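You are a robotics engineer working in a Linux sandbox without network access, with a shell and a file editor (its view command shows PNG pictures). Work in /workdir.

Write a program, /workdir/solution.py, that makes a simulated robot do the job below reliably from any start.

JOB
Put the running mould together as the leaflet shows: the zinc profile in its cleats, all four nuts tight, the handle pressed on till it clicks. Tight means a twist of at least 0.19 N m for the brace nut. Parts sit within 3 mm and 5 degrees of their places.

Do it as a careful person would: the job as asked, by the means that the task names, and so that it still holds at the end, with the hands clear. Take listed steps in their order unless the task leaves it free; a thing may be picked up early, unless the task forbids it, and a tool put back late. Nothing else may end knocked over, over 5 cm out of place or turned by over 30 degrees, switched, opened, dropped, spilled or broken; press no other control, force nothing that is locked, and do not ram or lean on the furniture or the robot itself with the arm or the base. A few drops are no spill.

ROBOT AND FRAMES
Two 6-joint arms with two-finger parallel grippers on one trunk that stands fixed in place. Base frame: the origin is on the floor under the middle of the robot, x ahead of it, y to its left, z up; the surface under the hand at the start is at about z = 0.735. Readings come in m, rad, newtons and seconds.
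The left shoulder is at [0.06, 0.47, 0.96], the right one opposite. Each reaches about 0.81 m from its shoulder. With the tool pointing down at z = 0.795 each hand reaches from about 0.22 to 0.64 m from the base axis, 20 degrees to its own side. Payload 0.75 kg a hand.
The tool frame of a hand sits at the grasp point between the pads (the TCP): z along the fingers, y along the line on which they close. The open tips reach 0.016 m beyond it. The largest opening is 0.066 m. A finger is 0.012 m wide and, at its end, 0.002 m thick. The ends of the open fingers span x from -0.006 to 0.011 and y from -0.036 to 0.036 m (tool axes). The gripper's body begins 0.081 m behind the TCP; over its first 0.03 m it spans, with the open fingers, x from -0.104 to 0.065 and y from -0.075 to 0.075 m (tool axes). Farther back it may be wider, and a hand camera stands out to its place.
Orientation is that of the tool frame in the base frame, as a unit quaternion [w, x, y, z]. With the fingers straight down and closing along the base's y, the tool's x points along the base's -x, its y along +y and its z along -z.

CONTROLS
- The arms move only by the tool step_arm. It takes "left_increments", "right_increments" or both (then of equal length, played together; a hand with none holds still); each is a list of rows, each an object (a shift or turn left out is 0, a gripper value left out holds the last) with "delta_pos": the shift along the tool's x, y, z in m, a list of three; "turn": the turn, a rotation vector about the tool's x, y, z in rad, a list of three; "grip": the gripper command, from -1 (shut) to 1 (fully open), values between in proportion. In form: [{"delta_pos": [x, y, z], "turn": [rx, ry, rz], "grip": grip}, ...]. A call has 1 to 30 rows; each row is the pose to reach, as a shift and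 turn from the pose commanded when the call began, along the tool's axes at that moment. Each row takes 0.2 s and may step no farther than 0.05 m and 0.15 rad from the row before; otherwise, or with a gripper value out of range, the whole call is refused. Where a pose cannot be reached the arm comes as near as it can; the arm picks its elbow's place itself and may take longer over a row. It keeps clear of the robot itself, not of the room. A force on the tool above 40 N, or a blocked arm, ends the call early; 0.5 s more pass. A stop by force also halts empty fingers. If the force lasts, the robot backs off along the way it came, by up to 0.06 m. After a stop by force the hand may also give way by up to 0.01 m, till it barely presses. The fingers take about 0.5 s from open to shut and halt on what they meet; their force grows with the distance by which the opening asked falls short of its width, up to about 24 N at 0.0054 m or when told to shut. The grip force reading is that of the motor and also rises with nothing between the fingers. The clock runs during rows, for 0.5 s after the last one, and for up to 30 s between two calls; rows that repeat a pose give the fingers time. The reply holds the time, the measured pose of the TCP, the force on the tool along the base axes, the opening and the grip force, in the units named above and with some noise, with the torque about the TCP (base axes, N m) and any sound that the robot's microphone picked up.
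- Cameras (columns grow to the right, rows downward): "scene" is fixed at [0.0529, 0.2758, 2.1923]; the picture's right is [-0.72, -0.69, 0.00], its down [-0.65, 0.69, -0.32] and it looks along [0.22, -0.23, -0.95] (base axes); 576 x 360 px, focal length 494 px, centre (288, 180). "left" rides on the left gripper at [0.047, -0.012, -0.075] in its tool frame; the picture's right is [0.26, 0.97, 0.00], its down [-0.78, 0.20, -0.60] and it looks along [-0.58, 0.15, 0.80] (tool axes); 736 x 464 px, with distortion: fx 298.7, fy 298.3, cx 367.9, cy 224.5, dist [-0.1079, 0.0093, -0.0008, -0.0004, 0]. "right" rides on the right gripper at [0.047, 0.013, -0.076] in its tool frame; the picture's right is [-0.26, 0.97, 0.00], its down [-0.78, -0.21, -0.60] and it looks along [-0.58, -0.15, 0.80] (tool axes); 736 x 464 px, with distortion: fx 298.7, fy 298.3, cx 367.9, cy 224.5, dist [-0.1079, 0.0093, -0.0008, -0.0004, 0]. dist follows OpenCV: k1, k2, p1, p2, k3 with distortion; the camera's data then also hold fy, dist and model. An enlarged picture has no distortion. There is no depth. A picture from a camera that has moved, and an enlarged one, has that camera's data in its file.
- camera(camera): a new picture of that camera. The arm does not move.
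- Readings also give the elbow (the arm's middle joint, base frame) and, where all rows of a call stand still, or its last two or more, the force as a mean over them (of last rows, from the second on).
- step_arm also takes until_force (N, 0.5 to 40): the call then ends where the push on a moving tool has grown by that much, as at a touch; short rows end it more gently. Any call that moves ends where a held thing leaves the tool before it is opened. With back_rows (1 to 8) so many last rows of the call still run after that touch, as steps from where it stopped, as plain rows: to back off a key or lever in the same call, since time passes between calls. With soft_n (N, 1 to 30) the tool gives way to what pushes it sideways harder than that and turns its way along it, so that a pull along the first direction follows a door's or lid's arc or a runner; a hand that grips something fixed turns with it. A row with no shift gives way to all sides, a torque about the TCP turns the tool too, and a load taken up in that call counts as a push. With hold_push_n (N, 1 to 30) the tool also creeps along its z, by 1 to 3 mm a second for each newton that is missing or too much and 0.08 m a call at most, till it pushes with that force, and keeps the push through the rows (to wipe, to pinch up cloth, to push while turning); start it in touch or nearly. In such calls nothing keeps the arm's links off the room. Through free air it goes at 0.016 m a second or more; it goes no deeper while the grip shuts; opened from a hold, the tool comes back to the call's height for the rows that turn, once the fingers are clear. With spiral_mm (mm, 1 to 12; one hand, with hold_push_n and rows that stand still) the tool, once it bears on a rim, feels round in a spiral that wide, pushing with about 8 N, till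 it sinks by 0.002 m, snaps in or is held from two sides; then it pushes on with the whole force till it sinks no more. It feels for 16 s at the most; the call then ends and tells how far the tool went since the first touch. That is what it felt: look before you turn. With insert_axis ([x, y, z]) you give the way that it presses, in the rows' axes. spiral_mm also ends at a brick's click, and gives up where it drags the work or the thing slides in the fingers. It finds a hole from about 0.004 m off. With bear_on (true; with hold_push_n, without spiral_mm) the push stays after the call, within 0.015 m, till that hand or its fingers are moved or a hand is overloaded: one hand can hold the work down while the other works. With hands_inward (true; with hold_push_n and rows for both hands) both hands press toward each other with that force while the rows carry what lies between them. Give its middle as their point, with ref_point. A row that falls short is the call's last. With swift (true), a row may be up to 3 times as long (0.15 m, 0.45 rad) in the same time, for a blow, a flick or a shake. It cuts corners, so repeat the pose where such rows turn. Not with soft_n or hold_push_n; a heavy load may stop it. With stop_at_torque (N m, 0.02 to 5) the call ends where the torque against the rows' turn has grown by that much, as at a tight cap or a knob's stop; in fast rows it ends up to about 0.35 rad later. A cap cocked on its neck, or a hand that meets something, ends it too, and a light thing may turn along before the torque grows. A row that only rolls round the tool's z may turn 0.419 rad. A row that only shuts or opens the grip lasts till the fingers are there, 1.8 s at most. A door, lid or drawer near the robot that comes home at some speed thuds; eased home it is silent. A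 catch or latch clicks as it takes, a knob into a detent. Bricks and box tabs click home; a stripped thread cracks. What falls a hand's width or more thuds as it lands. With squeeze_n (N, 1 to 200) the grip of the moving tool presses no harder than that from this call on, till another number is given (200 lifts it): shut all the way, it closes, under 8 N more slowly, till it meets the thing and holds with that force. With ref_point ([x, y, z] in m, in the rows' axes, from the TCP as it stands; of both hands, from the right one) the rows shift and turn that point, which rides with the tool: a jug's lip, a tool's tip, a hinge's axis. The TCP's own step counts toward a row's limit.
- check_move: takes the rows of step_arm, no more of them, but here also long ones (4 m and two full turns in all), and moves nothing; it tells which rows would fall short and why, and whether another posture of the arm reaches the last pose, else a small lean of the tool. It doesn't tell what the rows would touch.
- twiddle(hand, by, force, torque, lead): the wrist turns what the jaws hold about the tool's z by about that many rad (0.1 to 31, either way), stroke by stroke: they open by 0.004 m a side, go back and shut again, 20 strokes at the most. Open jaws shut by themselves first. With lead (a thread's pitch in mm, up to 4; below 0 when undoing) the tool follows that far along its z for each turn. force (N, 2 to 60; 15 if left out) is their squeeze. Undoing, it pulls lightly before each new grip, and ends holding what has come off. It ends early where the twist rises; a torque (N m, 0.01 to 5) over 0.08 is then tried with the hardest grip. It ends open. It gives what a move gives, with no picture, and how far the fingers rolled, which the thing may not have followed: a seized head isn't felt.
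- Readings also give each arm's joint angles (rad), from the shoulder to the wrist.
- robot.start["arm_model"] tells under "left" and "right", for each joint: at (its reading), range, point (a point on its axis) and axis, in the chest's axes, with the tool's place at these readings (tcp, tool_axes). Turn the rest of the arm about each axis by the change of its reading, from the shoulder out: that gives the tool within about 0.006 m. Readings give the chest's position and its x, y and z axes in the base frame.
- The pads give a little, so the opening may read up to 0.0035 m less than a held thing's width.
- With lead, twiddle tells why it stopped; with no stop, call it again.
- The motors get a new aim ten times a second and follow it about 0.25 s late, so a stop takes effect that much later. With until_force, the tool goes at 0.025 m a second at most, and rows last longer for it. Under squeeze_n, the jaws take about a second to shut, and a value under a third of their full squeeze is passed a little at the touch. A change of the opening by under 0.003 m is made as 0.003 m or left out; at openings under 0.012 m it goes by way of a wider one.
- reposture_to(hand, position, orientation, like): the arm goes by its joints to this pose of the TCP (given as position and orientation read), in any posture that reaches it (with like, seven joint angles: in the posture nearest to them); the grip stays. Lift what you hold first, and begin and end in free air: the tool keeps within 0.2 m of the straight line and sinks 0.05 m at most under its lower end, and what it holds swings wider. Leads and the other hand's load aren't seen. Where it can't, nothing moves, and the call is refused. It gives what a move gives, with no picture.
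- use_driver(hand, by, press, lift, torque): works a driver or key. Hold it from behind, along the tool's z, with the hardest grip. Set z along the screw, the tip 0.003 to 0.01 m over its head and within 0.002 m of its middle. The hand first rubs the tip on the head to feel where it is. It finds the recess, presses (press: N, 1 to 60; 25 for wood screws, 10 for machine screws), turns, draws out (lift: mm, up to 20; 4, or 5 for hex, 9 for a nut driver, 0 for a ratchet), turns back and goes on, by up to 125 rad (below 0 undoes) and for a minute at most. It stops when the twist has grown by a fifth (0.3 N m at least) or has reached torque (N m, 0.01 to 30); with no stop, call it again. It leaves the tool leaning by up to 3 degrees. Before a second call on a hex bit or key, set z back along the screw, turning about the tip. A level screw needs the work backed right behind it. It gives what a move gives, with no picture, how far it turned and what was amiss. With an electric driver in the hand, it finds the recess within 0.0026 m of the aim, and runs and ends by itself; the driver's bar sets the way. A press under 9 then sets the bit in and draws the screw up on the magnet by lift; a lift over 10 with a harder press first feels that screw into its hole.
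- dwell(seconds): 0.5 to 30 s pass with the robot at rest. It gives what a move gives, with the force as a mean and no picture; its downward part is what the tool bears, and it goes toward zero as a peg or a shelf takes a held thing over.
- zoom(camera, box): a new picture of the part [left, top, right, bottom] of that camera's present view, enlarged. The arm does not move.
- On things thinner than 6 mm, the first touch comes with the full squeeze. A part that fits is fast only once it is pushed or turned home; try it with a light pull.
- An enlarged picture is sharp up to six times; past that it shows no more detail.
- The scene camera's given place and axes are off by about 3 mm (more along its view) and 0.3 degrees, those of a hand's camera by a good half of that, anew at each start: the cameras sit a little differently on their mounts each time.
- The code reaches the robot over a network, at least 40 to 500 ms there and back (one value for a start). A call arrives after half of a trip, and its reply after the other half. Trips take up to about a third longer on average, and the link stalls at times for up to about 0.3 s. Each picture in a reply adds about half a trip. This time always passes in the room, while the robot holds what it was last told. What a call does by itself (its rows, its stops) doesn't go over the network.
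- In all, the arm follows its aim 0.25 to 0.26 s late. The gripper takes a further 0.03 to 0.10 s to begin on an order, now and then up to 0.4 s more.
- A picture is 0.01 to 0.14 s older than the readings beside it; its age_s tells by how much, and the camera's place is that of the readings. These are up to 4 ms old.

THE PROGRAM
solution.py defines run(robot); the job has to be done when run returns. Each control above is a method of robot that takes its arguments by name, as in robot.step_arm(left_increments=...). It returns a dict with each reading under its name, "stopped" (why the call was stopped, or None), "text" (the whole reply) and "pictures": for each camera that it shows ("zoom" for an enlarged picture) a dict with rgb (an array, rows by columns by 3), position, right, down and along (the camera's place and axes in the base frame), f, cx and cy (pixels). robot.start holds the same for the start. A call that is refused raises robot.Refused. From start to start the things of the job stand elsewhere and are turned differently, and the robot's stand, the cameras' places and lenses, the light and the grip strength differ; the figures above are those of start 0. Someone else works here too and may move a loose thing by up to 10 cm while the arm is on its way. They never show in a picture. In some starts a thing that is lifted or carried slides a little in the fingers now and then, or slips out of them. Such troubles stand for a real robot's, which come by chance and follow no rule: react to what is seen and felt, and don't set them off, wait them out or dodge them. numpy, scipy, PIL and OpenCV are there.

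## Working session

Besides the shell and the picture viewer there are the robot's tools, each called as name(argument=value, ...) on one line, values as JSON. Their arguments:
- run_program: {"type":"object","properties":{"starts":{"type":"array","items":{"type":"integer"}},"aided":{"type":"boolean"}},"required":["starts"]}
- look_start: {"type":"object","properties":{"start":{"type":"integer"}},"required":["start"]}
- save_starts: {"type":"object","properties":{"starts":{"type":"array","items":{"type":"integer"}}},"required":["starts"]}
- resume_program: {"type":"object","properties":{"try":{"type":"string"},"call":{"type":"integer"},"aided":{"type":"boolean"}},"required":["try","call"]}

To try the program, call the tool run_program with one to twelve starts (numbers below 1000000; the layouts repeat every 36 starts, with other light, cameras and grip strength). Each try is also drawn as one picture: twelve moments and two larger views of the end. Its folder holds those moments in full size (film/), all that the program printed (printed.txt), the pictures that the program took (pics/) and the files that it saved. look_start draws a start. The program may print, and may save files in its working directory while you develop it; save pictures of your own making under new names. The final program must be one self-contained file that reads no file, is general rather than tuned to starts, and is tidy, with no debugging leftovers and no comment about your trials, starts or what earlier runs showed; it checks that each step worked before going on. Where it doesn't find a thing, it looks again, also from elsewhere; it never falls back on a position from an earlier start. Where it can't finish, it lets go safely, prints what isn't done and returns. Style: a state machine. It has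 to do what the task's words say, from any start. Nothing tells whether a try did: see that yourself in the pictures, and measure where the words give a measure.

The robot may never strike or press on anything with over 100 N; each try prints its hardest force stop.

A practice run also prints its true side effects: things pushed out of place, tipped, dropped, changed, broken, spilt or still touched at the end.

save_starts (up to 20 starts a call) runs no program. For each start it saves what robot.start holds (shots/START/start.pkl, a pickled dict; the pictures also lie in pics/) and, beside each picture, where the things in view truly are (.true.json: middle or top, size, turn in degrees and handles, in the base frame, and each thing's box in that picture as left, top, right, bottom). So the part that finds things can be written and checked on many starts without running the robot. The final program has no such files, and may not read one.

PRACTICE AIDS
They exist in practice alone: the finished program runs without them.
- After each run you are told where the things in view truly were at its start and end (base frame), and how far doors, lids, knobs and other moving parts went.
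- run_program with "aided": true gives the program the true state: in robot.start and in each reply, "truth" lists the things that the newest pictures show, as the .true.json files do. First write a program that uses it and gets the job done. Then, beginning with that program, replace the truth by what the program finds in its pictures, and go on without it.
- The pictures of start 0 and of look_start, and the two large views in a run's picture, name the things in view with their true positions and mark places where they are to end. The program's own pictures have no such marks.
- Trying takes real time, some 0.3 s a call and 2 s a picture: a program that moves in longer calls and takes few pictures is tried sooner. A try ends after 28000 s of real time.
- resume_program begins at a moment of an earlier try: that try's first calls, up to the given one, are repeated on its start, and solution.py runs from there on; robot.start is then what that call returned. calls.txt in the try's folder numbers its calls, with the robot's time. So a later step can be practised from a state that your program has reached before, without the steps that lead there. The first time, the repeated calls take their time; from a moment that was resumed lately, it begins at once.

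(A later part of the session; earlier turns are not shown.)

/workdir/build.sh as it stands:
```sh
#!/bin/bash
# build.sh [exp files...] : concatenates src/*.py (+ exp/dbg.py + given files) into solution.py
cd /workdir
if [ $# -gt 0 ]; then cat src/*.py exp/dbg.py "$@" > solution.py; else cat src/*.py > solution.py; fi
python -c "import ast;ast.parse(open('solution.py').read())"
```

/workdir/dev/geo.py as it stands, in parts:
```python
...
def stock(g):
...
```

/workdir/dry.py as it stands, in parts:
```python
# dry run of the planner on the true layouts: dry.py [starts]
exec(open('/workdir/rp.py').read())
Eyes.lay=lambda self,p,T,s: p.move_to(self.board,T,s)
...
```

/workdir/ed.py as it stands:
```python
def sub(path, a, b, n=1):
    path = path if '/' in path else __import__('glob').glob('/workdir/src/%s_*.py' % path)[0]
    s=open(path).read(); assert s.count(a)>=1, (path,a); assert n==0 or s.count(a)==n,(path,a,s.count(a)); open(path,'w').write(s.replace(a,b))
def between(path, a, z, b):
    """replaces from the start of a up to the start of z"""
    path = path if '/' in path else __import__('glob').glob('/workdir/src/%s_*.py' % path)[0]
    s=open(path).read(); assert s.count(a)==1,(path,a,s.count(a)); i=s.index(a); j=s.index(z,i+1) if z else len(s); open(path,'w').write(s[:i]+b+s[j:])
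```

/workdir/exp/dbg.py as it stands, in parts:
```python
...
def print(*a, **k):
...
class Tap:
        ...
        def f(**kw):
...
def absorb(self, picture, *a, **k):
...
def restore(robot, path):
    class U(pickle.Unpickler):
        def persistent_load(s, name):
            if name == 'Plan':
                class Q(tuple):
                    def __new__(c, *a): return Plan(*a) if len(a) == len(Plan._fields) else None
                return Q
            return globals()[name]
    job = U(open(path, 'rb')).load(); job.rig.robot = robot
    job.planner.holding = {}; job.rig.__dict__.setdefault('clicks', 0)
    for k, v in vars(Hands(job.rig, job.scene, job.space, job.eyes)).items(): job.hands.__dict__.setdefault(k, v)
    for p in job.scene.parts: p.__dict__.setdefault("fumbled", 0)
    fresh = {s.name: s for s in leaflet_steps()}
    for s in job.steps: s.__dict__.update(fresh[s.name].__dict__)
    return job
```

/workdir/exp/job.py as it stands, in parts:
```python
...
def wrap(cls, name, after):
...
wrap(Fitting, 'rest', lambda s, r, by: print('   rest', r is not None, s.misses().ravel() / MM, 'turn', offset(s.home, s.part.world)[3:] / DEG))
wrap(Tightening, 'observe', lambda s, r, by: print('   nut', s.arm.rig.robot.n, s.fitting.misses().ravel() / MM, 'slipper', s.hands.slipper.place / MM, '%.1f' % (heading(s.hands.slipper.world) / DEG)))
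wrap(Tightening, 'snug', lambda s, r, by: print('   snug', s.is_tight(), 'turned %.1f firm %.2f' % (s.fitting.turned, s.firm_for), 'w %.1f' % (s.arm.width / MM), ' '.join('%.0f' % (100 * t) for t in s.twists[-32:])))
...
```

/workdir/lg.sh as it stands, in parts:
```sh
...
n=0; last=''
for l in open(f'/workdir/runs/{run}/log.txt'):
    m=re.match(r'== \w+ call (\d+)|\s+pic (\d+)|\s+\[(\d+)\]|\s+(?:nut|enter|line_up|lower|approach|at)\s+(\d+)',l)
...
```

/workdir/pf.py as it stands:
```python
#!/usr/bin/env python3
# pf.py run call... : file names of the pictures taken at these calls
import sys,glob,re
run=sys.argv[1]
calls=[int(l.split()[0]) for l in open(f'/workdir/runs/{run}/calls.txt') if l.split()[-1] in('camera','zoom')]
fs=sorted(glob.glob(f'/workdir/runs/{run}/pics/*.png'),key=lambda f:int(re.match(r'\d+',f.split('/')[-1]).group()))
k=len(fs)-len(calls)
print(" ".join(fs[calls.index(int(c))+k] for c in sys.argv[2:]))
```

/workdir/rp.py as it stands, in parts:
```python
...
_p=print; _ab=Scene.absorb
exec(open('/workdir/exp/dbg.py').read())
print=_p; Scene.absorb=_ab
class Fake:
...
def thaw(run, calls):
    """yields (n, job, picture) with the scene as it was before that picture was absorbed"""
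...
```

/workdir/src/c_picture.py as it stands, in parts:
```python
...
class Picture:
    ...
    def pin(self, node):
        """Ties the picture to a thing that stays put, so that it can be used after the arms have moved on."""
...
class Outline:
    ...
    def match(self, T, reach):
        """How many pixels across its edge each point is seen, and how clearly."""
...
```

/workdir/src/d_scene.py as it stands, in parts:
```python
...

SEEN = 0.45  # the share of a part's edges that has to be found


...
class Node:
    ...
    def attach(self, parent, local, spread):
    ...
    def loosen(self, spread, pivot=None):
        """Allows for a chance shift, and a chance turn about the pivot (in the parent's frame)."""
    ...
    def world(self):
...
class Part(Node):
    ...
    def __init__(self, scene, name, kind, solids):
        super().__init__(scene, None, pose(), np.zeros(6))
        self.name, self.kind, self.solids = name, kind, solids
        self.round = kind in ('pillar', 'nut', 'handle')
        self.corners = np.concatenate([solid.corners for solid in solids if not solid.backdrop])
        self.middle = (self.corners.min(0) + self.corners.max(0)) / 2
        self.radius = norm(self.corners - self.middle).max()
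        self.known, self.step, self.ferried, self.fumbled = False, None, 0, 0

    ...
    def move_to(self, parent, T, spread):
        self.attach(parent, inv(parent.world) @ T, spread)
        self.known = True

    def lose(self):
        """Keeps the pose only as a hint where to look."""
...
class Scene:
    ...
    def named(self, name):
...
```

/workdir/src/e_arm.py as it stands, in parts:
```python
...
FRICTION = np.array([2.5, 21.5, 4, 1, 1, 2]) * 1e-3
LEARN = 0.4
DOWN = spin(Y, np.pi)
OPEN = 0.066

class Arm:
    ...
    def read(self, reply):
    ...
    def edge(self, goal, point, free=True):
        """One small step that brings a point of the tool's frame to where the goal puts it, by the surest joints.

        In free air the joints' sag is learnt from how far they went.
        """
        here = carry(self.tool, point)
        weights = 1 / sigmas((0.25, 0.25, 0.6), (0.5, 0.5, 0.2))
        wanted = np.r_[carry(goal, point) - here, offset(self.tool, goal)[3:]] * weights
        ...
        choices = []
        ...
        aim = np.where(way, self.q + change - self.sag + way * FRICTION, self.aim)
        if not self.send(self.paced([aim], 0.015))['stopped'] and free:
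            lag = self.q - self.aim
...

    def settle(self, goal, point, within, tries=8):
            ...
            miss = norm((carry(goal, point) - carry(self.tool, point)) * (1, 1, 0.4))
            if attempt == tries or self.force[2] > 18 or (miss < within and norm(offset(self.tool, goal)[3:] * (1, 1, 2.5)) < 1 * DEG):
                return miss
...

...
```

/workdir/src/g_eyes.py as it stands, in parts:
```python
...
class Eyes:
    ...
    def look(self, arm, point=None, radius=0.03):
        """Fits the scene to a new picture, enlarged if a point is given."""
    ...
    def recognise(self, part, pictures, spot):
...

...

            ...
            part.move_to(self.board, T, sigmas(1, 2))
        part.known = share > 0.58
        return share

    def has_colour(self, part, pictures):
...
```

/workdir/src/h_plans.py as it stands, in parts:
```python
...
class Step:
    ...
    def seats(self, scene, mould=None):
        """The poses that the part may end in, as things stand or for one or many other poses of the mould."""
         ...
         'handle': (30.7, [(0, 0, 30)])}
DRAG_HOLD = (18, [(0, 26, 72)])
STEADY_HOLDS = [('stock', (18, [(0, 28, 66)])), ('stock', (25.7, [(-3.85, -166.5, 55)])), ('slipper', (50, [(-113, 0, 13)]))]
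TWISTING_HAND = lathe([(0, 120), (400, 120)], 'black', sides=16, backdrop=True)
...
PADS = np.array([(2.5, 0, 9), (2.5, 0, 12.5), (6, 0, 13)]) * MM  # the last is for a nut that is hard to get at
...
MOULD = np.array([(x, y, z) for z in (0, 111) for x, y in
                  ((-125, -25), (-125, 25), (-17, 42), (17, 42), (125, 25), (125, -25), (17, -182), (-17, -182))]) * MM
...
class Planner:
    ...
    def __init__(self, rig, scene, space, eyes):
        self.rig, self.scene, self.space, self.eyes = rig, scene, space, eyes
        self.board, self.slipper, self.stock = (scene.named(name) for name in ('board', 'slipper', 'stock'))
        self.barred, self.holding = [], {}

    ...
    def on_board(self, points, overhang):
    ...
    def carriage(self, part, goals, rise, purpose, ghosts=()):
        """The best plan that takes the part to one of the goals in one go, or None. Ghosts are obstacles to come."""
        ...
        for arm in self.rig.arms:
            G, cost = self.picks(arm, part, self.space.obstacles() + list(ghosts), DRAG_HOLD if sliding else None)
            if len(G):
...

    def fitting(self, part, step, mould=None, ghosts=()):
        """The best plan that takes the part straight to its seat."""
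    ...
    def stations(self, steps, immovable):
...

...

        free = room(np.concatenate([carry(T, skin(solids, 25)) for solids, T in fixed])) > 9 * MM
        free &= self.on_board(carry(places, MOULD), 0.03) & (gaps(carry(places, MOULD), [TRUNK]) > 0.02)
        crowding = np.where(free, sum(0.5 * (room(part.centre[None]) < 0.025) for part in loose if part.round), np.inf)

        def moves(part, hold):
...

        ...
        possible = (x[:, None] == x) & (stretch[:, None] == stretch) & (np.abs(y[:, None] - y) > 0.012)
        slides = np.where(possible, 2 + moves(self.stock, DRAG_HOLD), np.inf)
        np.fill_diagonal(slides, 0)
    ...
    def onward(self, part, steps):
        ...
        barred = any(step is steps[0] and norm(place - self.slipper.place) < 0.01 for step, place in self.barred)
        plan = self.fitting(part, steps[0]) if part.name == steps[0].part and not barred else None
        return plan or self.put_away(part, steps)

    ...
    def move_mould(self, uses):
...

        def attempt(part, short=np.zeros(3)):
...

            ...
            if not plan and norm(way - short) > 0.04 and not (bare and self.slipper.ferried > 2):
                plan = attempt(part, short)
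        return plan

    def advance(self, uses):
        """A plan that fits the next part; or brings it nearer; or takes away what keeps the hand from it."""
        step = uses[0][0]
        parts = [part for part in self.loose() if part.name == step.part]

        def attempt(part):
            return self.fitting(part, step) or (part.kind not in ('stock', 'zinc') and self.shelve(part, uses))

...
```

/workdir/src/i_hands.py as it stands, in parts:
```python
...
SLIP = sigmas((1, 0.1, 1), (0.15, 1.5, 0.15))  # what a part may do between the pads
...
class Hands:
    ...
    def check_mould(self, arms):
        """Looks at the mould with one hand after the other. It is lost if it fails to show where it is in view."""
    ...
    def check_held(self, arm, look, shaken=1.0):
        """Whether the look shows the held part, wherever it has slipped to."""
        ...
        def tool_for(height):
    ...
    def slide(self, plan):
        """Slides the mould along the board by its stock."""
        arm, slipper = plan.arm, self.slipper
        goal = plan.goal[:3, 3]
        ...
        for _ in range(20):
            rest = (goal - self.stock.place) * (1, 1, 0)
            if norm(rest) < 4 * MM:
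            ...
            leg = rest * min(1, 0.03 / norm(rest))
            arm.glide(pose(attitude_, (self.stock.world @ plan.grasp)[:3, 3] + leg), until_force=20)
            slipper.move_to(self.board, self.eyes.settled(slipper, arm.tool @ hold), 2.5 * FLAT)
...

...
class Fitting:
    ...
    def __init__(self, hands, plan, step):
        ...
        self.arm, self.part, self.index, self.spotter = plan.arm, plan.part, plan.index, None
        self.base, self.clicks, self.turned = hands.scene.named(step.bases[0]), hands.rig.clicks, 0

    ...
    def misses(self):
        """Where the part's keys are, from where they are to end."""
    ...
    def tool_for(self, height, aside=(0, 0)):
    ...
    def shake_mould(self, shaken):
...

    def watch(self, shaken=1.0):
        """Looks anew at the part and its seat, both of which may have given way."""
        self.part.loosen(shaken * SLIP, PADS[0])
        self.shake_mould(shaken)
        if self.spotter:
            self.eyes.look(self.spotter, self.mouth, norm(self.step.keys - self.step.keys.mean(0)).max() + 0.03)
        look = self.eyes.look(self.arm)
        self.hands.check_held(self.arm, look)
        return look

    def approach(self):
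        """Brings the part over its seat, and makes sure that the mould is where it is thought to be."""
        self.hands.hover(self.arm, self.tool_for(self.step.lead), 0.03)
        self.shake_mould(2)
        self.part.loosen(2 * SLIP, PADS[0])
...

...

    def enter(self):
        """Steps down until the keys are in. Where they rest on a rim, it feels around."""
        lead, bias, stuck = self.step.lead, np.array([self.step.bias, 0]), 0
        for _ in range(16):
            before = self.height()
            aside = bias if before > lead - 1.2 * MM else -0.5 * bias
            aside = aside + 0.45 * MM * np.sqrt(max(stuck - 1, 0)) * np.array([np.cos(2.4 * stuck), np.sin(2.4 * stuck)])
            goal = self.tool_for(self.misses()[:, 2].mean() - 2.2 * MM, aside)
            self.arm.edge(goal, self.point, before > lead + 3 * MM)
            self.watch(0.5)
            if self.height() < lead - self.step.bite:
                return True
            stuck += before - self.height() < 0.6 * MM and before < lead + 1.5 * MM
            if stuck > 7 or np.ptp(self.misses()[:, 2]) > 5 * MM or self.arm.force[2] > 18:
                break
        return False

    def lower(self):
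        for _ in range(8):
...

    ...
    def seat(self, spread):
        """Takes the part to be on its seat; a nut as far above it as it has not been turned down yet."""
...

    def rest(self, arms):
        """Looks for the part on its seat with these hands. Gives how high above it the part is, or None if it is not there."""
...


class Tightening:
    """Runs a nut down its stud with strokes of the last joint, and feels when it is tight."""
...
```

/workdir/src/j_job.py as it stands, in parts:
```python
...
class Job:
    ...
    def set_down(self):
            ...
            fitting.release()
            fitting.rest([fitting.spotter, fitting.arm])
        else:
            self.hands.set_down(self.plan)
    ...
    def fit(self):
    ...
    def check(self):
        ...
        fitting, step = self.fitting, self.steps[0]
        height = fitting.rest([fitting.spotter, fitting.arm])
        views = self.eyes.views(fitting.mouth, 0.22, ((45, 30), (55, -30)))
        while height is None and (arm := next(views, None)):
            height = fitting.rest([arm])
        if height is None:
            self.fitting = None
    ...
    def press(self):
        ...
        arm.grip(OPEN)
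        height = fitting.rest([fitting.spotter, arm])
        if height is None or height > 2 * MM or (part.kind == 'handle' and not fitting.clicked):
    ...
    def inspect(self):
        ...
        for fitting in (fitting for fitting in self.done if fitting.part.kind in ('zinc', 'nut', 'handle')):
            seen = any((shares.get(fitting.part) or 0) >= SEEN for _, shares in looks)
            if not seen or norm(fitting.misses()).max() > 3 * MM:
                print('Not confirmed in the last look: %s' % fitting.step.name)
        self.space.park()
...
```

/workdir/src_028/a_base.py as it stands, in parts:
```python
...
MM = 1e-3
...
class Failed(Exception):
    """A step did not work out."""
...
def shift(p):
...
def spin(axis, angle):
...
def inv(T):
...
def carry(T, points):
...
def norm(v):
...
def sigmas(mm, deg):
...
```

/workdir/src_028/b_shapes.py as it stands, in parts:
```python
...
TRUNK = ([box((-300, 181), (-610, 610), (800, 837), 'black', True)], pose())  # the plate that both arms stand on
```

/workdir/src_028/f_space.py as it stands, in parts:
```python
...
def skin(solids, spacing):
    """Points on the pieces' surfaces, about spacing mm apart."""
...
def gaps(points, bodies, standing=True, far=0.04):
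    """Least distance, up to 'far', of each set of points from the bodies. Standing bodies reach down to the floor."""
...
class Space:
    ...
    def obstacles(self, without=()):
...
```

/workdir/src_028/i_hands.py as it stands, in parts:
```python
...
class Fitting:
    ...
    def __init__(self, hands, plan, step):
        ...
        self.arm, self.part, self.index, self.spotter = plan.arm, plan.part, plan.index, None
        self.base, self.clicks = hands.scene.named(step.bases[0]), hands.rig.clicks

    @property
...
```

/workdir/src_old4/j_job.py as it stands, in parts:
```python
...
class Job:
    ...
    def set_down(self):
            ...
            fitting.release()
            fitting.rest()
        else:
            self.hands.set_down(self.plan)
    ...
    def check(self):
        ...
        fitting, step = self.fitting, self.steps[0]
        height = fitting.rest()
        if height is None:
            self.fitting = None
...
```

```bash
cd /workdir && ./lg.sh 030_start44 248 520 1 | awk '/== check/{exit} {print}' | sed 's/turn //; s/\[ /[/g' | cut -c1-125
```

```text
 PLAN fit zinc by right cost 0.1 from [401.6 -332. 789.3] tilt 1 to [325.1 -1.5 766.5] slants 1 1 w 1.1
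== fit call 248 t 323 cpu 80
 approach 254 [-0.1 -0.1 121.1 -0. -0.1 121.5] [-0.2 -0.7 0. ] q3 0.95 f [4.5 7.3 1.7]
 line_up 257 [-0.4 0.2 86.9 -0.6 0.2 87. ] [-0. -0.2 -0.1] q3 1.04 f [2.3 3.8 2.6]
 line_up 265 [-1. 0.9 83.3 -0.5 0.9 84.2] [-0.5 0.2 0.2] q3 1.02 f [0.5 0.7 0.5]
 line_up 271 [-1. -0.2 82.8 -1.1 -0.2 84. ] [-0.6 0.4 -0.1] q3 1.02 f [-4.5 -9.7 -3.2]
 enter 274 [-2.3 -0.2 79.4 -2.3 -0.2 81.1] [-0.8 0.7 -0. ] q3 1.02 f [-3.1 -6.2 -0.5]
 enter 277 [-1.1 0.8 77.8 -0.8 0.8 79.3] [-0.7 0.3 0.1] q3 1.02 f [-2.5 -5.2 1.6]
 enter 280 [-1.3 0.8 77.9 -0.9 0.8 79.3] [-0.6 0.4 0.2] q3 1.02 f [-1.1 -0.7 2.8]
 enter 283 [-1. 0.9 77.9 -0.8 0.9 78.8] [-0.4 0.6 0.1] q3 1.02 f [-3.3 -5.1 0.2]
 enter 286 [-0.7 0.7 77.8 -0.6 0.7 78.6] [-0.4 0.7 0.1] q3 1.02 f [-4.1 -8. 0.2]
 enter 289 [0.2 0.6 77.6 0.3 0.6 78.1] [-0.2 0.8 0.1] q3 1.02 f [0.4 -0.2 5. ]
 enter 292 [0. 0.5 77.6 0.1 0.5 77.8] [-0.1 0.8 0. ] q3 1.02 f [-3.4 -9.5 3.3]
 enter 295 [-0.2 0.7 77.7 0.5 0.7 77.9] [-0.1 0.5 0.3] q3 1.02 f [-1.2 -1. 4. ]
 enter 298 [-0.3 0.7 77.7 0.6 0.7 77.6] [0. 0.5 0.4] q3 1.02 f [-3.7 -6.2 4.6]
 enter 301 [-0.3 0.9 77.8 0.2 0.9 77.5] [0.1 0.4 0.2] q3 1.02 f [-0.5 -1.8 4.7]
 line_up 304 [-1.9 1.9 90.5 -2.1 1.9 89.1] [0.7 0.1 -0.1] q3 1.01 f [1.3 2.3 -3.9]
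 line_up 309 [-1. -0.7 83.7 -1. -0.7 82.7] [0.5 -0.4 -0. ] q3 1.04 f [2.4 5. -2.5]
 enter 312 [-0.1 -0.5 81.9 -0.2 -0.5 80.7] [0.6 -0.6 -0.1] q3 1.04 f [7.1 12.1 0.7]
 enter 315 [-0.3 -0.5 82. -0.3 -0.5 80.9] [0.5 -0.7 -0. ] q3 1.05 f [2.7 5.1 -1.8]
 enter 318 [-0. 0.6 82.7 -0.3 0.6 81. ] [0.8 -0.9 -0.1] q3 1.05 f [6.5 11.4 0.3]
 enter 321 [-0.2 0.4 82.7 -0.3 0.4 81. ] [0.9 -0.9 -0.1] q3 1.05 f [6.3 10.2 0.6]
 enter 324 [-0.2 0.1 82.7 -0.4 0.1 81.1] [0.8 -0.9 -0.1] q3 1.05 f [4.6 8.6 0.1]
 enter 327 [-0.5 1.1 79.2 -0.9 1.1 76.1] [1.5 -0.4 -0.2] q3 1.05 f [4.6 8.2 -0.2]
 enter 330 [-1.9 1.1 82.6 -1.4 1.1 81.1] [0.7 -1.2 0.3] q3 1.05 f [6.4 10.8 1.7]
 enter 333 [-1.9 0.8 82.8 -1.3 0.8 80.7] [1. -0.8 0.3] q3 1.06 f [5.2 8.6 0.6]
 enter 336 [-1.9 0.9 83. -1.5 0.9 80.5] [1.2 -0.6 0.2] q3 1.06 f [1.5 3.8 -1. ]
 enter 339 [-0.7 0.1 83. -0.6 0.2 80.7] [1.1 -0.5 0. ] q3 1.06 f [4.3 7.6 0. ]
 enter 342 [-1.2 0.4 83. -1.5 0.4 80.5] [1.2 -0.6 -0.1] q3 1.06 f [3.9 7.1 -0.9]
 enter 345 [-1.9 0.7 81.9 -2.1 0.7 79.2] [1.3 -0.5 -0.1] q3 1.06 f [5.8 10.4 0.6]
 enter 348 [-3.1 -0.6 78.9 -2.4 -0.5 77.4] [0.7 -0.4 0.3] q3 1.06 f [-7.4 -13. -1.7]
 enter 351 [-2.3 -0.8 78. -1.9 -0.8 77.3] [0.4 -0.3 0.2] q3 1.05 f [-6.7 -13.4 1.1]
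 enter 354 [-0.5 0.3 77.9 -0.9 0.3 77.4] [0.2 -0.3 -0.2] q3 1.04 f [-4.7 -6.9 3.7]
 enter 357 [0.4 0.8 77.7 -0.4 0.8 77.3] [0.2 -0.1 -0.4] q3 1.04 f [-3.8 -2.2 2.9]
 line_up 360 [-0.8 -1.6 85.3 -1. -1.6 86.1] [-0.4 0. -0.1] q3 1.02 f [-1. -1.7 -5.2]
 line_up 365 [-0.9 0.1 83.8 -0.4 0.1 83.4] [0.2 -0.1 0.2] q3 1.04 f [7.5 14.8 -1. ]
 enter 368 [-2. 0.3 84.1 -1.2 0.3 83.6] [0.2 -0.2 0.4] q3 1.04 f [5.9 10. 0.5]
 enter 371 [-1.5 0.1 84.2 -1. 0.1 83.7] [0.2 -0.3 0.2] q3 1.04 f [4.6 8.8 -0.4]
 enter 374 [-0.7 -0.6 82.9 -1. -0.6 82.5] [0.2 -0.2 -0.1] q3 1.05 f [5.3 11.3 -0.7]
 enter 377 [-0.9 -0.6 81.3 -1.2 -0.6 80.7] [0.3 -0.2 -0.2] q3 1.05 f [6.9 12.9 0.7]
 enter 380 [-1.2 0.1 80.9 -1.3 0.1 79.8] [0.5 -0.3 -0.1] q3 1.06 f [6.9 12. 0.2]
 enter 383 [-1.3 0.4 79.4 -1.5 0.4 78.2] [0.6 -0.4 -0.1] q3 1.07 f [6.3 11.4 1. ]
 enter 386 [-1.5 0.1 78.5 -1.6 0.1 77.1] [0.7 -0.3 -0.1] q3 1.07 f [5.8 9.6 1.9]
 enter 389 [-0.8 0.2 78.7 -1.2 0.2 77.1] [0.7 -0.4 -0.2] q3 1.08 f [5.7 11.9 4. ]
 enter 392 [-0. -0. 78.2 -0.6 -0. 77.2] [0.5 -0.6 -0.3] q3 1.10 f [6.1 13. 6.4]
 enter 395 [0. -0.1 76.7 -0.7 -0.1 77.2] [-0.2 -0.6 -0.4] q3 1.10 f [-0.8 -0.3 5. ]
 enter 398 [0.1 -0.1 76. -0.7 -0.1 77.1] [-0.5 -0.3 -0.4] q3 1.10 f [0.3 1.2 6.4]
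 enter 401 [-0.5 -0.1 75.5 -0.8 -0.1 77.2] [-0.8 -0.2 -0.1] q3 1.10 f [-1.4 -0.6 4.9]
 enter 404 [-0.6 -0.1 75.3 -0.9 -0.1 77.1] [-0.9 0.1 -0.1] q3 1.10 f [-3.1 -3.8 4.8]
 enter 407 [1.2 0.9 74.2 0.6 0.9 75.6] [-0.7 0.1 -0.3] q3 1.10 f [1.2 1.4 2.8]
 enter 410 [1.2 0.7 72.6 0.8 0.7 74.1] [-0.7 0.2 -0.2] q3 1.10 f [0.5 1.3 2.8]
 enter 413 [1.5 1. 72.3 1.3 1. 73.2] [-0.4 0.1 -0.1] q3 1.11 f [0.1 -0.3 2.8]
 line_up 416 [-1.6 1.2 89.4 -1.3 1.2 89. ] [0.2 -0. 0.2] q3 1.10 f [5. 8. -1.6]
 line_up 423 [-1.2 0.3 83.9 -1.3 0.3 82.6] [0.6 -0.4 -0. ] q3 1.14 f [2.7 4.8 -3.2]
 enter 426 [-0.5 0.8 83.9 -0.8 0.8 82.1] [0.9 -0.5 -0.2] q3 1.14 f [7.1 11.4 0.3]
 enter 429 [-0.4 -0.3 82.1 -0.9 -0.3 80.5] [0.8 -0.4 -0.3] q3 1.15 f [6.9 12. 0.4]
 enter 432 [-0.5 -0.7 80.8 -1. -0.7 79.2] [0.7 -0.7 -0.2] q3 1.16 f [6. 10.4 0.3]
 enter 435 [-1.4 -0.7 79.1 -1.3 -0.6 77.2] [0.9 -0.8 0. ] q3 1.17 f [8.3 13.7 2.2]
 enter 438 [-1.4 -0.6 77.8 -1.5 -0.6 77.2] [0.3 -0.4 -0. ] q3 1.16 f [-5.9 -10.1 2.9]
 enter 441 [1.1 0.8 77.4 0.6 0.8 76.4] [0.4 -0.4 -0.2] q3 1.16 f [-1.8 -4.2 1.7]
 enter 444 [1.3 0.9 75. 1.2 0.9 73.7] [0.6 -0. -0. ] q3 1.16 f [-2.1 -2.9 1.4]
 enter 447 [0.6 1. 73.4 0.7 1. 72.5] [0.4 -0.2 0. ] q3 1.16 f [-0.6 -1.7 1.4]
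 enter 450 [0.6 0.7 69.6 0.5 0.7 69.1] [0.2 0. -0. ] q3 1.16 f [-2.7 -6.7 0. ]
 lower 453 [-0.6 -0.2 41. -0.6 -0.2 41.1] [-0. 0.3 -0. ] q3 1.20 f [2.6 4.1 2.7]
 lower 456 [-0.5 -0.3 15.1 -0.7 -0.3 15.2] [-0. 0.1 -0.1] q3 1.24 f [1.9 3.6 1.3]
```

```bash
cd /workdir && f(){ ./lg.sh $1 $2 $3 1 | awk '/== check/{exit} {print}' | python3 -c "
import sys,re
o=[]
for l in sys.stdin:
    m=re.match(r' (line_up|enter|lower) \d+ \[(.*?)\].* f \[(.*?)\]',l)
    if m:
        v=[float(x) for x in m.group(2).split()]; fz=float(m.group(3).split()[2])
        o.append(('\n L ' if m.group(1)=='line_up' and o and not o[-1].startswith(('\n','L')) else 'L ' if m.group(1)=='line_up' else '')+('%.1f,%.1f,%.1f/%.1f'%(v[0],v[3],v[2],v[5]) if len(v)>3 else '%.1f,%.1f,%.1f'%tuple(v))+'(%.0f)'%fz)
print(' '.join(o))"; }; echo zinc41; f 030_start41 246 520;  echo zinc60; f 030_start60 185 400; echo stock44; f 030_start44 124 260; echo stock70; f 030_start70 145 300; echo pillar41; f 030_start41 478 640; echo nut41; f 030_start41 978 1100
```

```text
zinc41
L -1.1,-1.3,83.9/85.2(0) L -0.2,-0.4,83.9/83.3(-0) L -2.0,-1.8,84.2/84.3(-4) -2.3,-2.6,80.9/81.4(1) -1.9,-2.8,79.8/80.4(0) -1.9,-2.6,78.5/79.0(0) -1.6,-2.2,78.7/79.2(0) -1.1,-1.8,78.8/79.0(0) -1.3,-2.3,77.6/78.0(2) -0.8,-1.8,77.8/77.8(5) -0.3,-1.3,77.9/77.7(6) -0.4,-1.5,77.9/77.7(6) -0.6,-1.7,78.0/77.7(7) -0.8,-2.3,92.6/79.4(15) 
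 L 1.3,1.0,62.7/77.8(-3) L 0.2,0.6,89.9/91.8(-1) L -1.3,-1.4,82.3/83.1(1) -1.6,-1.9,80.4/81.1(-2) -2.1,-2.3,78.0/78.6(-1) 0.0,-0.5,77.3/77.6(-1) 0.5,0.5,76.7/76.6(-0) 0.4,0.3,75.4/75.1(1) 0.2,0.3,75.6/75.2(-0) 0.4,0.4,75.8/75.2(-0) 0.3,0.6,75.9/75.4(0) 0.3,0.6,75.9/75.3(0) 0.3,0.6,76.2/75.6(-0) 0.3,0.5,76.4/75.7(-1) 0.0,0.4,76.1/75.1(1) -1.3,-0.7,73.0/72.4(0) -1.2,-0.8,73.1/72.5(-1) 
 L -1.7,-1.5,86.1/86.1(-6) L -1.1,-1.5,82.6/82.9(-0) L -2.4,-2.0,85.0/84.1(-1) L -1.3,-1.4,84.2/82.9(0) -1.9,-1.7,82.6/81.4(2) -1.9,-2.1,80.0/78.8(0) -1.3,-1.6,78.6/77.7(5) 0.3,-0.3,79.0/77.6(1) 0.1,-0.0,76.1/75.4(-1) 0.5,0.7,75.7/74.6(-0) 0.7,1.1,75.8/74.6(0) 1.4,2.0,75.5/74.0(2) 1.6,2.3,75.1/73.4(3) 1.6,2.0,74.3/72.6(0) 1.9,2.2,74.1/72.4(0) 2.0,2.2,73.7/71.9(2) 1.0,1.6,71.8/70.8(1) -0.2,-0.5,46.2/46.1(0) -0.7,-0.3,23.2/22.8(2) -0.1,-0.0,17.1/16.6(1)
zinc60
L -0.9,-0.5,86.7/86.9(3) L -1.8,-1.7,83.7/84.5(-2) L -1.8,-1.3,83.0/84.5(-3) -1.9,-2.3,79.6/81.5(-2) -1.0,-1.8,78.1/81.1(0) 0.4,0.3,76.6/78.7(-0) 0.6,0.8,76.8/78.6(0) 0.7,0.9,75.9/77.4(1) 1.0,1.2,75.8/77.1(0) 1.2,1.4,75.6/76.7(-1) 1.4,1.6,75.4/76.2(0) 1.2,1.3,74.5/74.9(-0) 0.9,1.0,75.2/75.4(-1) 1.1,1.2,75.3/75.5(0) 1.5,1.1,74.7/74.7(-0) 1.3,1.2,75.1/75.1(-3) 1.4,1.3,73.9/73.6(-0) 0.3,0.8,74.5/74.2(-4) 
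 L -0.4,-0.2,86.8/87.8(-5) L -1.3,-1.7,84.0/83.9(-0) -1.1,-1.0,84.0/83.6(-0) -1.0,-0.7,84.0/83.5(-0) -0.6,-0.5,82.5/81.7(-0) -1.4,-1.2,80.2/79.5(0) -1.7,-1.4,79.1/78.0(-0) -1.6,-1.3,78.6/77.4(-1) -0.9,-0.9,77.5/76.9(4) -0.3,-0.7,77.3/76.8(3) -0.2,-0.6,77.3/76.8(3) 0.1,-0.5,75.3/76.8(5) -0.3,-0.6,75.1/76.8(6) 0.4,-0.1,73.2/76.6(6) 0.9,0.6,70.3/72.1(-1) 0.3,0.2,46.9/46.6(3) 0.7,0.5,20.0/21.8(2) 0.1,-0.1,15.6/15.7(-3)
stock44
L -1.2,-1.1,13.3/13.8(1) L -0.7,-0.6,11.1/11.6(-2) L -0.2,-0.2,12.4/13.0(-2) -0.5,-0.4,9.5/9.9(2) -0.4,-0.2,9.3/9.4(4) -0.4,-0.2,9.5/9.5(5) -0.5,-0.3,9.8/9.7(4) -0.3,-0.0,9.5/9.6(4) -0.2,-0.0,9.9/9.7(7) -0.1,0.0,10.0/9.6(6) 0.0,0.2,10.1/9.6(6) -0.1,-0.0,10.3/9.8(4) 
 L -1.1,-1.2,16.1/16.2(-7) L 0.0,-0.2,13.9/13.7(-3) 0.3,0.4,12.0/11.8(-3) 0.1,0.2,12.2/11.9(-3) 0.5,0.7,12.9/12.5(-2) 1.0,1.0,10.2/9.7(-3) 1.4,1.4,10.5/9.9(-3) 1.8,1.7,10.4/9.7(-2) 1.5,1.5,10.4/9.7(-3) 1.3,1.3,10.8/10.0(-5) 1.3,1.3,11.2/10.4(-4) 1.8,1.7,11.6/10.8(-3) 1.7,1.7,12.0/11.2(-3) 1.8,1.6,11.9/11.2(-1) 1.4,1.2,12.0/11.2(-4) -0.2,-0.1,6.5/6.0(-1) 0.2,0.3,3.1/2.6(-2) 0.1,0.2,-0.2/-0.1(3)
stock70
L -1.0,-1.3,14.0/14.2(1) L 0.5,0.4,13.9/13.9(0) L 0.3,0.4,12.0/12.3(-3) L 1.4,1.3,14.2/14.2(-2) -0.7,-0.6,10.8/11.1(-1) -0.9,-0.8,9.6/9.7(1) -1.0,-0.9,9.7/9.8(4) -0.9,-0.8,9.9/9.8(4) -1.0,-0.8,9.9/9.8(6) -1.0,-0.8,10.0/9.7(6) -1.0,-0.8,10.3/9.9(7) -0.8,-0.7,10.2/9.7(4) -0.8,-0.7,10.2/9.7(5) -0.9,-0.8,10.2/9.7(5) 
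 L -2.4,-2.6,11.2/11.6(-3) L 0.7,0.7,13.8/14.0(-1) L 0.6,0.6,13.3/13.8(-0) L 0.0,-0.1,12.7/13.7(-2) 0.6,0.5,11.6/12.3(3) -0.2,-0.2,4.7/6.0(-2) 0.2,0.3,5.3/6.2(1) 0.3,0.3,1.5/2.6(2) 0.7,0.7,0.3/0.4(-3)
pillar41
L 0.8,-0.7,93.6(3) L 0.7,-0.9,86.3(-3) L -0.5,-0.3,86.0(-3) -0.9,0.0,82.4(-1) -0.7,0.8,80.2(0) -0.4,0.9,78.3(1) 0.8,-0.6,78.6(1) 0.6,-0.8,79.0(-1) 1.2,0.4,79.9(1) 0.8,-0.6,80.2(1) 0.9,-0.6,80.5(0) 0.8,-0.6,81.1(-3) 1.0,-1.0,81.7(-1) 2.0,0.8,82.2(-0) 
 L 0.6,1.1,90.9(-5) L -0.6,-0.5,86.1(-1) -1.2,-0.5,84.8(2) -0.9,0.8,84.8(-3) -0.1,1.2,85.4(-0) 0.1,0.6,84.8(2) -0.2,0.4,84.5(-1) -0.4,0.2,84.8(0) -0.6,-0.0,84.7(1) -0.9,-0.2,84.7(1) -1.1,-0.3,84.7(0) -1.1,-0.2,84.8(0) -1.1,-0.2,84.9(-1) -0.8,-0.3,85.3(0) -0.3,0.2,85.4(1) -1.2,0.8,82.0(-2) 1.3,-0.7,81.8(-1) 0.3,-0.0,77.8(1) -0.8,0.2,50.3(1) 1.4,-0.6,24.5(3) 0.5,-0.3,0.5(7)
nut41
L 0.9,-1.2,20.4(3) L -0.2,0.4,13.9(-2) 0.4,-0.9,12.8(1) 0.9,-1.0,11.0(2) 1.1,-1.5,11.4(4) 1.2,-1.5,11.3(8) 1.2,-1.4,11.2(11) 1.2,-0.9,10.8(13) 1.1,-1.1,10.9(12) 1.1,-1.3,11.0(10) 1.2,-1.3,11.1(9) 0.7,-1.1,11.1(7) 
 L 0.0,-1.6,22.6(-6) L -0.6,0.2,14.0(-0) 0.8,-0.4,12.6(2) 0.3,-1.0,11.9(4) -0.5,-0.9,11.5(2) -0.1,-0.6,10.8(4) -1.1,0.8,8.3(3) -1.4,0.1,5.8(7)
```

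```bash
cd /workdir && cat > /tmp/rs.py <<'E'
import sys; A=sys.argv[1:]
exec(open('/workdir/rp.py').read())
import re,os
for run in sorted(os.path.basename(r) for r in glob.glob('/workdir/runs/030_*'))[int(A[0])::2]:
    L=open(f'/workdir/runs/{run}/log.txt').read().split('\n'); out=[]; want={}
    for i,l in enumerate(L):
        if l.startswith('== check'):
            n=int(l.split()[3]); j=i+1; zs=[]
            while not L[j].startswith('=='):
                m=re.match(r'      pic (\d+) . f(\d+)',L[j])
                if m and int(m.group(2))>320: zs.append(int(m.group(1)))
                j+=1
            if len(out)>14: break
            cp=restore(Fake(None),f'/workdir/runs/{run}/cp{n}_check.pkl'); f=cp.fitting
            out.append([f.part.kind,n])
            for z in zs: want[z]=(out[-1],cp.scene.parts.index(f.part),f.step,f.index,f.base.name)
    for n,job,p in thaw(run,list(want)):
        o,k,step,index,base=want[n]; sc=job.scene; sc.absorb(p); part=sc.parts[k]; best=0
        home=step.seats(sc)[index]
        for h in np.unique([0,step.stop,step.lead-step.bite]):
            part.move_to(sc.named(base),shift(h*Z)@home,sigmas((.7,.7,3),1)); best=max(best,sc.fit(p,part) or 0)
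        o.append(best)
    print(run[9:],' '.join(o[0][:3]+':'+'/'.join('%.0f'%(100*s) for s in o[2:]) for o in out),flush=True)
E
export OMP_NUM_THREADS=1; python /tmp/rs.py 0 & python /tmp/rs.py 1 > /tmp/o2; wait; cat /tmp/o2
```

```text
38 sto:89 zin:84/96 pil:98/97 pil:97/92 bra:99 bra:95 nut:89/98 nut:90/99 nut:86/97 nut:85/94 han:76/82
44 sto:86 zin:82/99 pil:93/91 pil:98/95 bra:98 bra:96 nut:89/96 nut:89/87 nut:91/99 nut:91/99 han:79/100
60 sto:91 zin:90/98 pil:96/91 pil:96/94 bra:96 bra:95 nut:87/97 nut:87/94 nut:88/95 nut:80/89 han:70/98
67 sto:77 zin:90/97 pil:98/97 pil:95/97 bra:99 bra:95 nut:87/99 nut:85/93 nut:89/97 nut:92/99 han:83/75
70 sto:89 zin:87/99 pil:90/94 pil:94/93 bra:99 bra:95 nut:91/98 nut:86/92 nut:89/97 nut:83/98 han:75/78 han:69/78
41 sto:77 zin:90/92 pil:96/93 pil:99/92 bra:98 bra:87 nut:88/90 nut:91/96 nut:87/96 nut:87/91 han:72/84
54 sto:84 zin:92/93 pil:97/96 pil:97/94 bra:99 bra:93 nut:82/97 nut:92/93 nut:52/22/54 nut:85/47 nut:87/22 nut:91/55 nut:0/50 nut:84/50 nut:93/22
64 sto:86 zin:79/100 pil:98/98 pil:100/98 bra:99 bra:93 nut:87/96 nut:88/95 nut:88/93 nut:80/100 han:69/100
69 
71 
```

```bash
cd /workdir && rm -rf src_030 && cp -r src src_030 && python - <<'E'
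from ed import *
sub('g',"        part.known = share > 0.58\n        return share\n","        part.known = share > SURE\n")
sub('d',"SEEN = 0.45  # the share of a part's edges that has to be found\n","SEEN, SURE = 0.45, 0.58  # shares of a part's edges that have to be found: to follow it, and to vouch for it\n")
sub('d',"self.known, self.step, self.ferried, self.fumbled = False, None, 0, 0","self.known, self.askew, self.step, self.ferried, self.fumbled = False, False, None, 0, 0")
sub('d',"        self.attach(parent, inv(parent.world) @ T, spread)\n        self.known = True\n","        self.attach(parent, inv(parent.world) @ T, spread)\n        self.known, self.askew = True, False\n")
# edge
sub('e',"        In free air the joints' sag is learnt from how far they went.\n","        In free air, and wherever it bears on nothing, the joints' sag is learnt from how far they went.\n")
sub('e',"['stopped'] and free:","['stopped'] and (free or self.force[2] < TOUCH):")
sub('e',"LEARN = 0.4\n","LEARN = 0.4\nTOUCH, OVERLOAD = 2.5, 18  # N, upward on the tool\n")
sub('e',"self.force[2] > 18 or","self.force[2] > OVERLOAD or")
between('i',"    def enter(self):","    def lower(self):",'''    def enter(self):
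        """Steps down until the keys are in. Where they rest on a rim, it feels around, and towards a guiding wall."""
        arm, lead, bias, stuck = self.arm, self.step.lead, np.array([self.step.bias, 0]), 0
        for _ in range(24):
            before = self.height()
            aside = bias if before > lead - 1.2 * MM else -bias * (0.8 + 0.3 * stuck)
            aside = aside + 0.45 * MM * np.sqrt(max(stuck - 1, 0)) * spin(Z, 2.4 * stuck)[:2, 0]
            arm.edge(self.tool_for(self.misses()[:, 2].mean() - 2.2 * MM, aside), self.point, before > lead + 3 * MM)
            self.watch(0.5)
            if self.height() < lead - self.step.bite:
                return True
            stuck += before - self.height() < 0.6 * MM and before < lead + 1.5 * MM and arm.force[2] > TOUCH
            if stuck > 6 or np.ptp(self.misses()[:, 2]) > 5 * MM or arm.force[2] > OVERLOAD:
                break
        return False

''')
between('i',"    def watch(self, shaken=1.0):","    def approach(self):",'''    def watch(self, shaken=1.0):
        """Looks anew at the part and its seat, both of which may have given way."""
        part, radius = self.part, norm(self.step.keys - self.step.keys.mean(0)).max() + 0.03
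        part.loosen(shaken * SLIP, PADS[0])
        self.shake_mould(shaken)
        looks = [self.eyes.look(self.spotter, self.mouth, radius)] if self.spotter else []
        looks.append(self.eyes.look(self.arm))
        self.hands.check_held(self.arm, looks[-1])
        self.doubts = 0 if any((shares.get(part) or 0) > SURE for _, shares in looks) else self.doubts + 1
        if self.doubts > 2:
            part.askew = part.round
            raise Failed('the %s is not in the fingers as it should be' % part.name)

''')
sub('i',"self.base, self.clicks, self.turned = hands.scene.named(step.bases[0]), hands.rig.clicks, 0","self.base, self.clicks = hands.scene.named(step.bases[0]), hands.rig.clicks\n        self.turned = self.doubts = 0")
between('i',"    def rest(self, arms):","class Tightening:",'''    def shows_seated(self, arms):
        """Whether enlarged pictures from all these hands, and of a round part two at least, show the part on its seat."""
        part, step, pictures = self.part, self.step, []
        part.known = False
        for arm in filter(None, arms):
            self.eyes.look(arm)
            pictures.append(self.eyes.look(arm, carry(self.home, part.middle), part.radius + 0.02)[0].pin(self.base))
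        best = (SURE, None)
        for height in np.unique([0, step.stop, step.lead - step.bite]):
            part.move_to(self.base, shift(height * Z) @ self.home, sigmas((0.7, 0.7, 3), 1))
            shares = [share for picture in pictures if (share := self.hands.scene.fit(picture, part)) is not None]
            if len(shares) > part.round and norm(self.misses()[:, :2]).max() < 3 * MM:
                best = max(best, (min(shares), part.world), key=lambda entry: entry[0])
            if best[0] > 0.8:
                break
        if best[1] is not None:
            part.move_to(self.base, best[1], sigmas(0.3, 0.3))
        return best[1] is not None

    def rest(self):
        """Looks for the part on its seat, if need be from new sides. Gives how high above it the part is, or None."""
        self.shake_mould(2)
        self.hands.check_mould([self.spotter, self.arm])
        sides = (self.eyes.views(self.mouth, 0.22, angles) for angles in (((45, 30), (55, -30)), ((30, 70), (30, -70))))
        if not self.shows_seated([self.spotter, self.arm]) and not any(self.shows_seated(arms) for arms in sides):
            self.part.lose()
            return None
        if self.part.kind == 'nut':
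            self.seat(sigmas(0.2, 0.1))
        return self.height()


''')
sub('j',"            fitting.rest([fitting.spotter, fitting.arm])\n","            fitting.rest()\n")
sub('j',"""        height = fitting.rest([fitting.spotter, fitting.arm])
        views = self.eyes.views(fitting.mouth, 0.22, ((45, 30), (55, -30)))
        while height is None and (arm := next(views, None)):
            height = fitting.rest([arm])
""","        height = fitting.rest()\n")
sub('j',"height = fitting.rest([fitting.spotter, arm])","height = fitting.rest()")
sub('j',"""            seen = any((shares.get(fitting.part) or 0) >= SEEN for _, shares in looks)
            if not seen or norm(fitting.misses()).max() > 3 * MM:
""","""            seen = any((shares.get(fitting.part) or 0) > SURE for _, shares in looks)
            if (not seen and fitting.rest() is None) or norm(fitting.misses()).max() > 3 * MM:
""")
# planner
sub('h',"DRAG_HOLD = (18, [(0, 26, 72)])\n","DRAG_HOLDS = {'stock': (18, [(0, 26, 72)]), 'slipper': (50, [(-113, 0, 13)])}\n")
sub('h',"('slipper', (50, [(-113, 0, 13)]))]","\n                ('slipper', DRAG_HOLDS['slipper'])]")
sub('h',"DRAG_HOLD if sliding else None","DRAG_HOLDS[part.kind] if sliding else None")
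sub('h',"moves(self.stock, DRAG_HOLD)","moves(self.stock, DRAG_HOLDS['stock'])")
sub('h',"""for solids, T in fixed])) > 9 * MM
        free &= self.on_board(carry(places, MOULD), 0.03) & (gaps(carry(places, MOULD), [TRUNK]) > 0.02)
""","""for solids, T in fixed])) > (9 if bare else 4) * MM
        free &= self.on_board(carry(places, MOULD), 0.03 if bare else 0.06)
        free &= gaps(carry(places, MOULD), [TRUNK]) > (0.02 if bare else 0.01)
""")
sub('h',"plan = self.fitting(part, steps[0]) if part.name == steps[0].part and not barred else None","plan = self.fitting(part, steps[0]) if part.name == steps[0].part and not (barred or part.askew) else None")
sub('h',"""                plan = attempt(part, short)
        return plan
""","""                plan = attempt(part, short)
        return plan or (bare and self.drag_slipper(way @ part.world[:3, 0]))

    def drag_slipper(self, length):
        \"\"\"A plan that drags the bare slipper lengthwise by its end, for where no hand can lift it.\"\"\"
        slipper = self.slipper
        way = slipper.world @ shift(np.outer(np.linspace(0, length, 6), X))
        room = gaps(carry(way, skin(slipper.solids, 15)), self.space.obstacles([self.board, slipper]))
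        return abs(length) > 0.015 and room[1:].min() > 4 * MM and self.carriage(slipper, way[-1:], 0.025, 'slide')
""")
sub('i','''"""Slides the mould along the board by its stock."""
        arm, slipper = plan.arm, self.slipper''','''"""Slides the mould along the board by one of its parts."""
        arm, part, slipper = plan.arm, plan.part, self.slipper''')
sub('i',"rest = (goal - self.stock.place)","rest = (goal - part.place)")
sub('i',"(self.stock.world @ plan.grasp)","(part.world @ plan.grasp)")
sub('i',"self.board, self.slipper, self.stock = (scene.named(name) for name in ('board', 'slipper', 'stock'))","self.board, self.slipper = scene.named('board'), scene.named('slipper')")
sub('exp/dbg.py','p.__dict__.setdefault("fumbled", 0)','p.__dict__.setdefault("fumbled", 0); p.__dict__.setdefault("askew", False)\n    for f in job.done + [job.fitting]:\n        if f: f.__dict__.setdefault("doubts", 0)')
sub('exp/job.py',"wrap(Tightening, 'observe'","wrap(Fitting, 'shows_seated', lambda s, r, by: r or print('   NOTSEATED', s.arm.rig.robot.n))\nwrap(Tightening, 'observe'")
E
sed -i 's/ \+$//' src/*.py; export OMP_NUM_THREADS=1; python /tmp/tr.py 030_start41/cp1230_choose | tail -n +2 & python /tmp/tr.py 030_start69/cp149_choose | tail -n +2 > /tmp/o69; wait; cat /tmp/o69
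```

```text
   stations 467,15 467,15 467,210
   make_room None
   move_mould ('slide', 'stock', 'left', array([466.9,  14.3, 744. ]), np.float64(0.8))
   stations 418,-200 418,-200 418,-200 418,-200 418,-200 418,-200 418,-200 417,-35 417,-35 417,-35 417,-35
   make_room None
   move_mould ('slide', 'slipper', 'right', array([417.6, -20. , 744.6]), np.float64(1.2))
```

```bash
cd /workdir && python - <<'E'
from ed import *
sub('i',"""        part.known = False
        for arm in filter(None, arms):
            self.eyes.look(arm)
            pictures.append(self.eyes.look(arm, carry(self.home, part.middle), part.radius + 0.02)[0].pin(self.base))
""","""        for arm in filter(None, arms):
            part.known = False
            self.eyes.look(arm)
            pictures.append(self.eyes.look(arm, carry(self.home, part.middle), part.radius + 0.02)[0].pin(self.base))
            self.seat(sigmas(0.5, 0.5))
""")
E
cat smoke.py; ./build.sh exp/job.py; export OMP_NUM_THREADS=1; python smoke.py 0 2>&1 | tail -5 & python sim.py 33 > /tmp/o2; wait; cat /tmp/o2
```

```text
# runs solution.py against the kinematic stand-in (fits faked) to catch crashes in the build and its hooks
import sys,os; A=sys.argv[1:]; sys.argv=sys.argv[:1]
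exec(open('/workdir/sim.py').read())
import importlib.util; os.makedirs('/tmp/smoke',exist_ok=True); os.chdir('/tmp/smoke')
spec=importlib.util.spec_from_file_location('solution','/workdir/solution.py'); S=importlib.util.module_from_spec(spec); sys.modules['solution']=S; spec.loader.exec_module(S)
n=int(A[0]); robot=Stand(pickle.load(open(f'/workdir/shots/{n}/start.pkl','rb'))); src=layout(n)[0]
cam=robot.camera; robot.camera=lambda camera: robot.reply(pictures=robot.start['pictures']) if camera=='scene' else cam(camera)
init=S.Job.__init__
def bind(self,r): init(self,r); robot.bind(self)
S.Job.__init__=bind
fb=S.Eyes.find_board
def find_board(self): fb(self); S.Scene.fit=Scene.fit; S.DRAW=False
S.Eyes.find_board=find_board
def search(self,pictures):
    for p,o in zip(self.scene.parts,src.parts):
        if not p.known: p.attach(self.board,o.local,sigmas(.1,.1)); p.known=True
    return np.zeros((0,3))
S.Eyes.search=search
S.run(robot)
The running mould is together.
33 54s calls 1130 [nut:r>360,-520] [han:r>521,-503] [sli:r>463,-200] [sli:r>417,-200] sto:r zin:r pil:r [pil:l>340,40] pil:r [lon:l>400,60] lon:r [sho:l>380,40] sho:r [SLIDE>417,115] nut:l /lH26 nut:r /lH26 [SLIDE>417,55] nut:r /rH18 [nut:l>364,273] nut:l /rH18 han:r /l OK
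```

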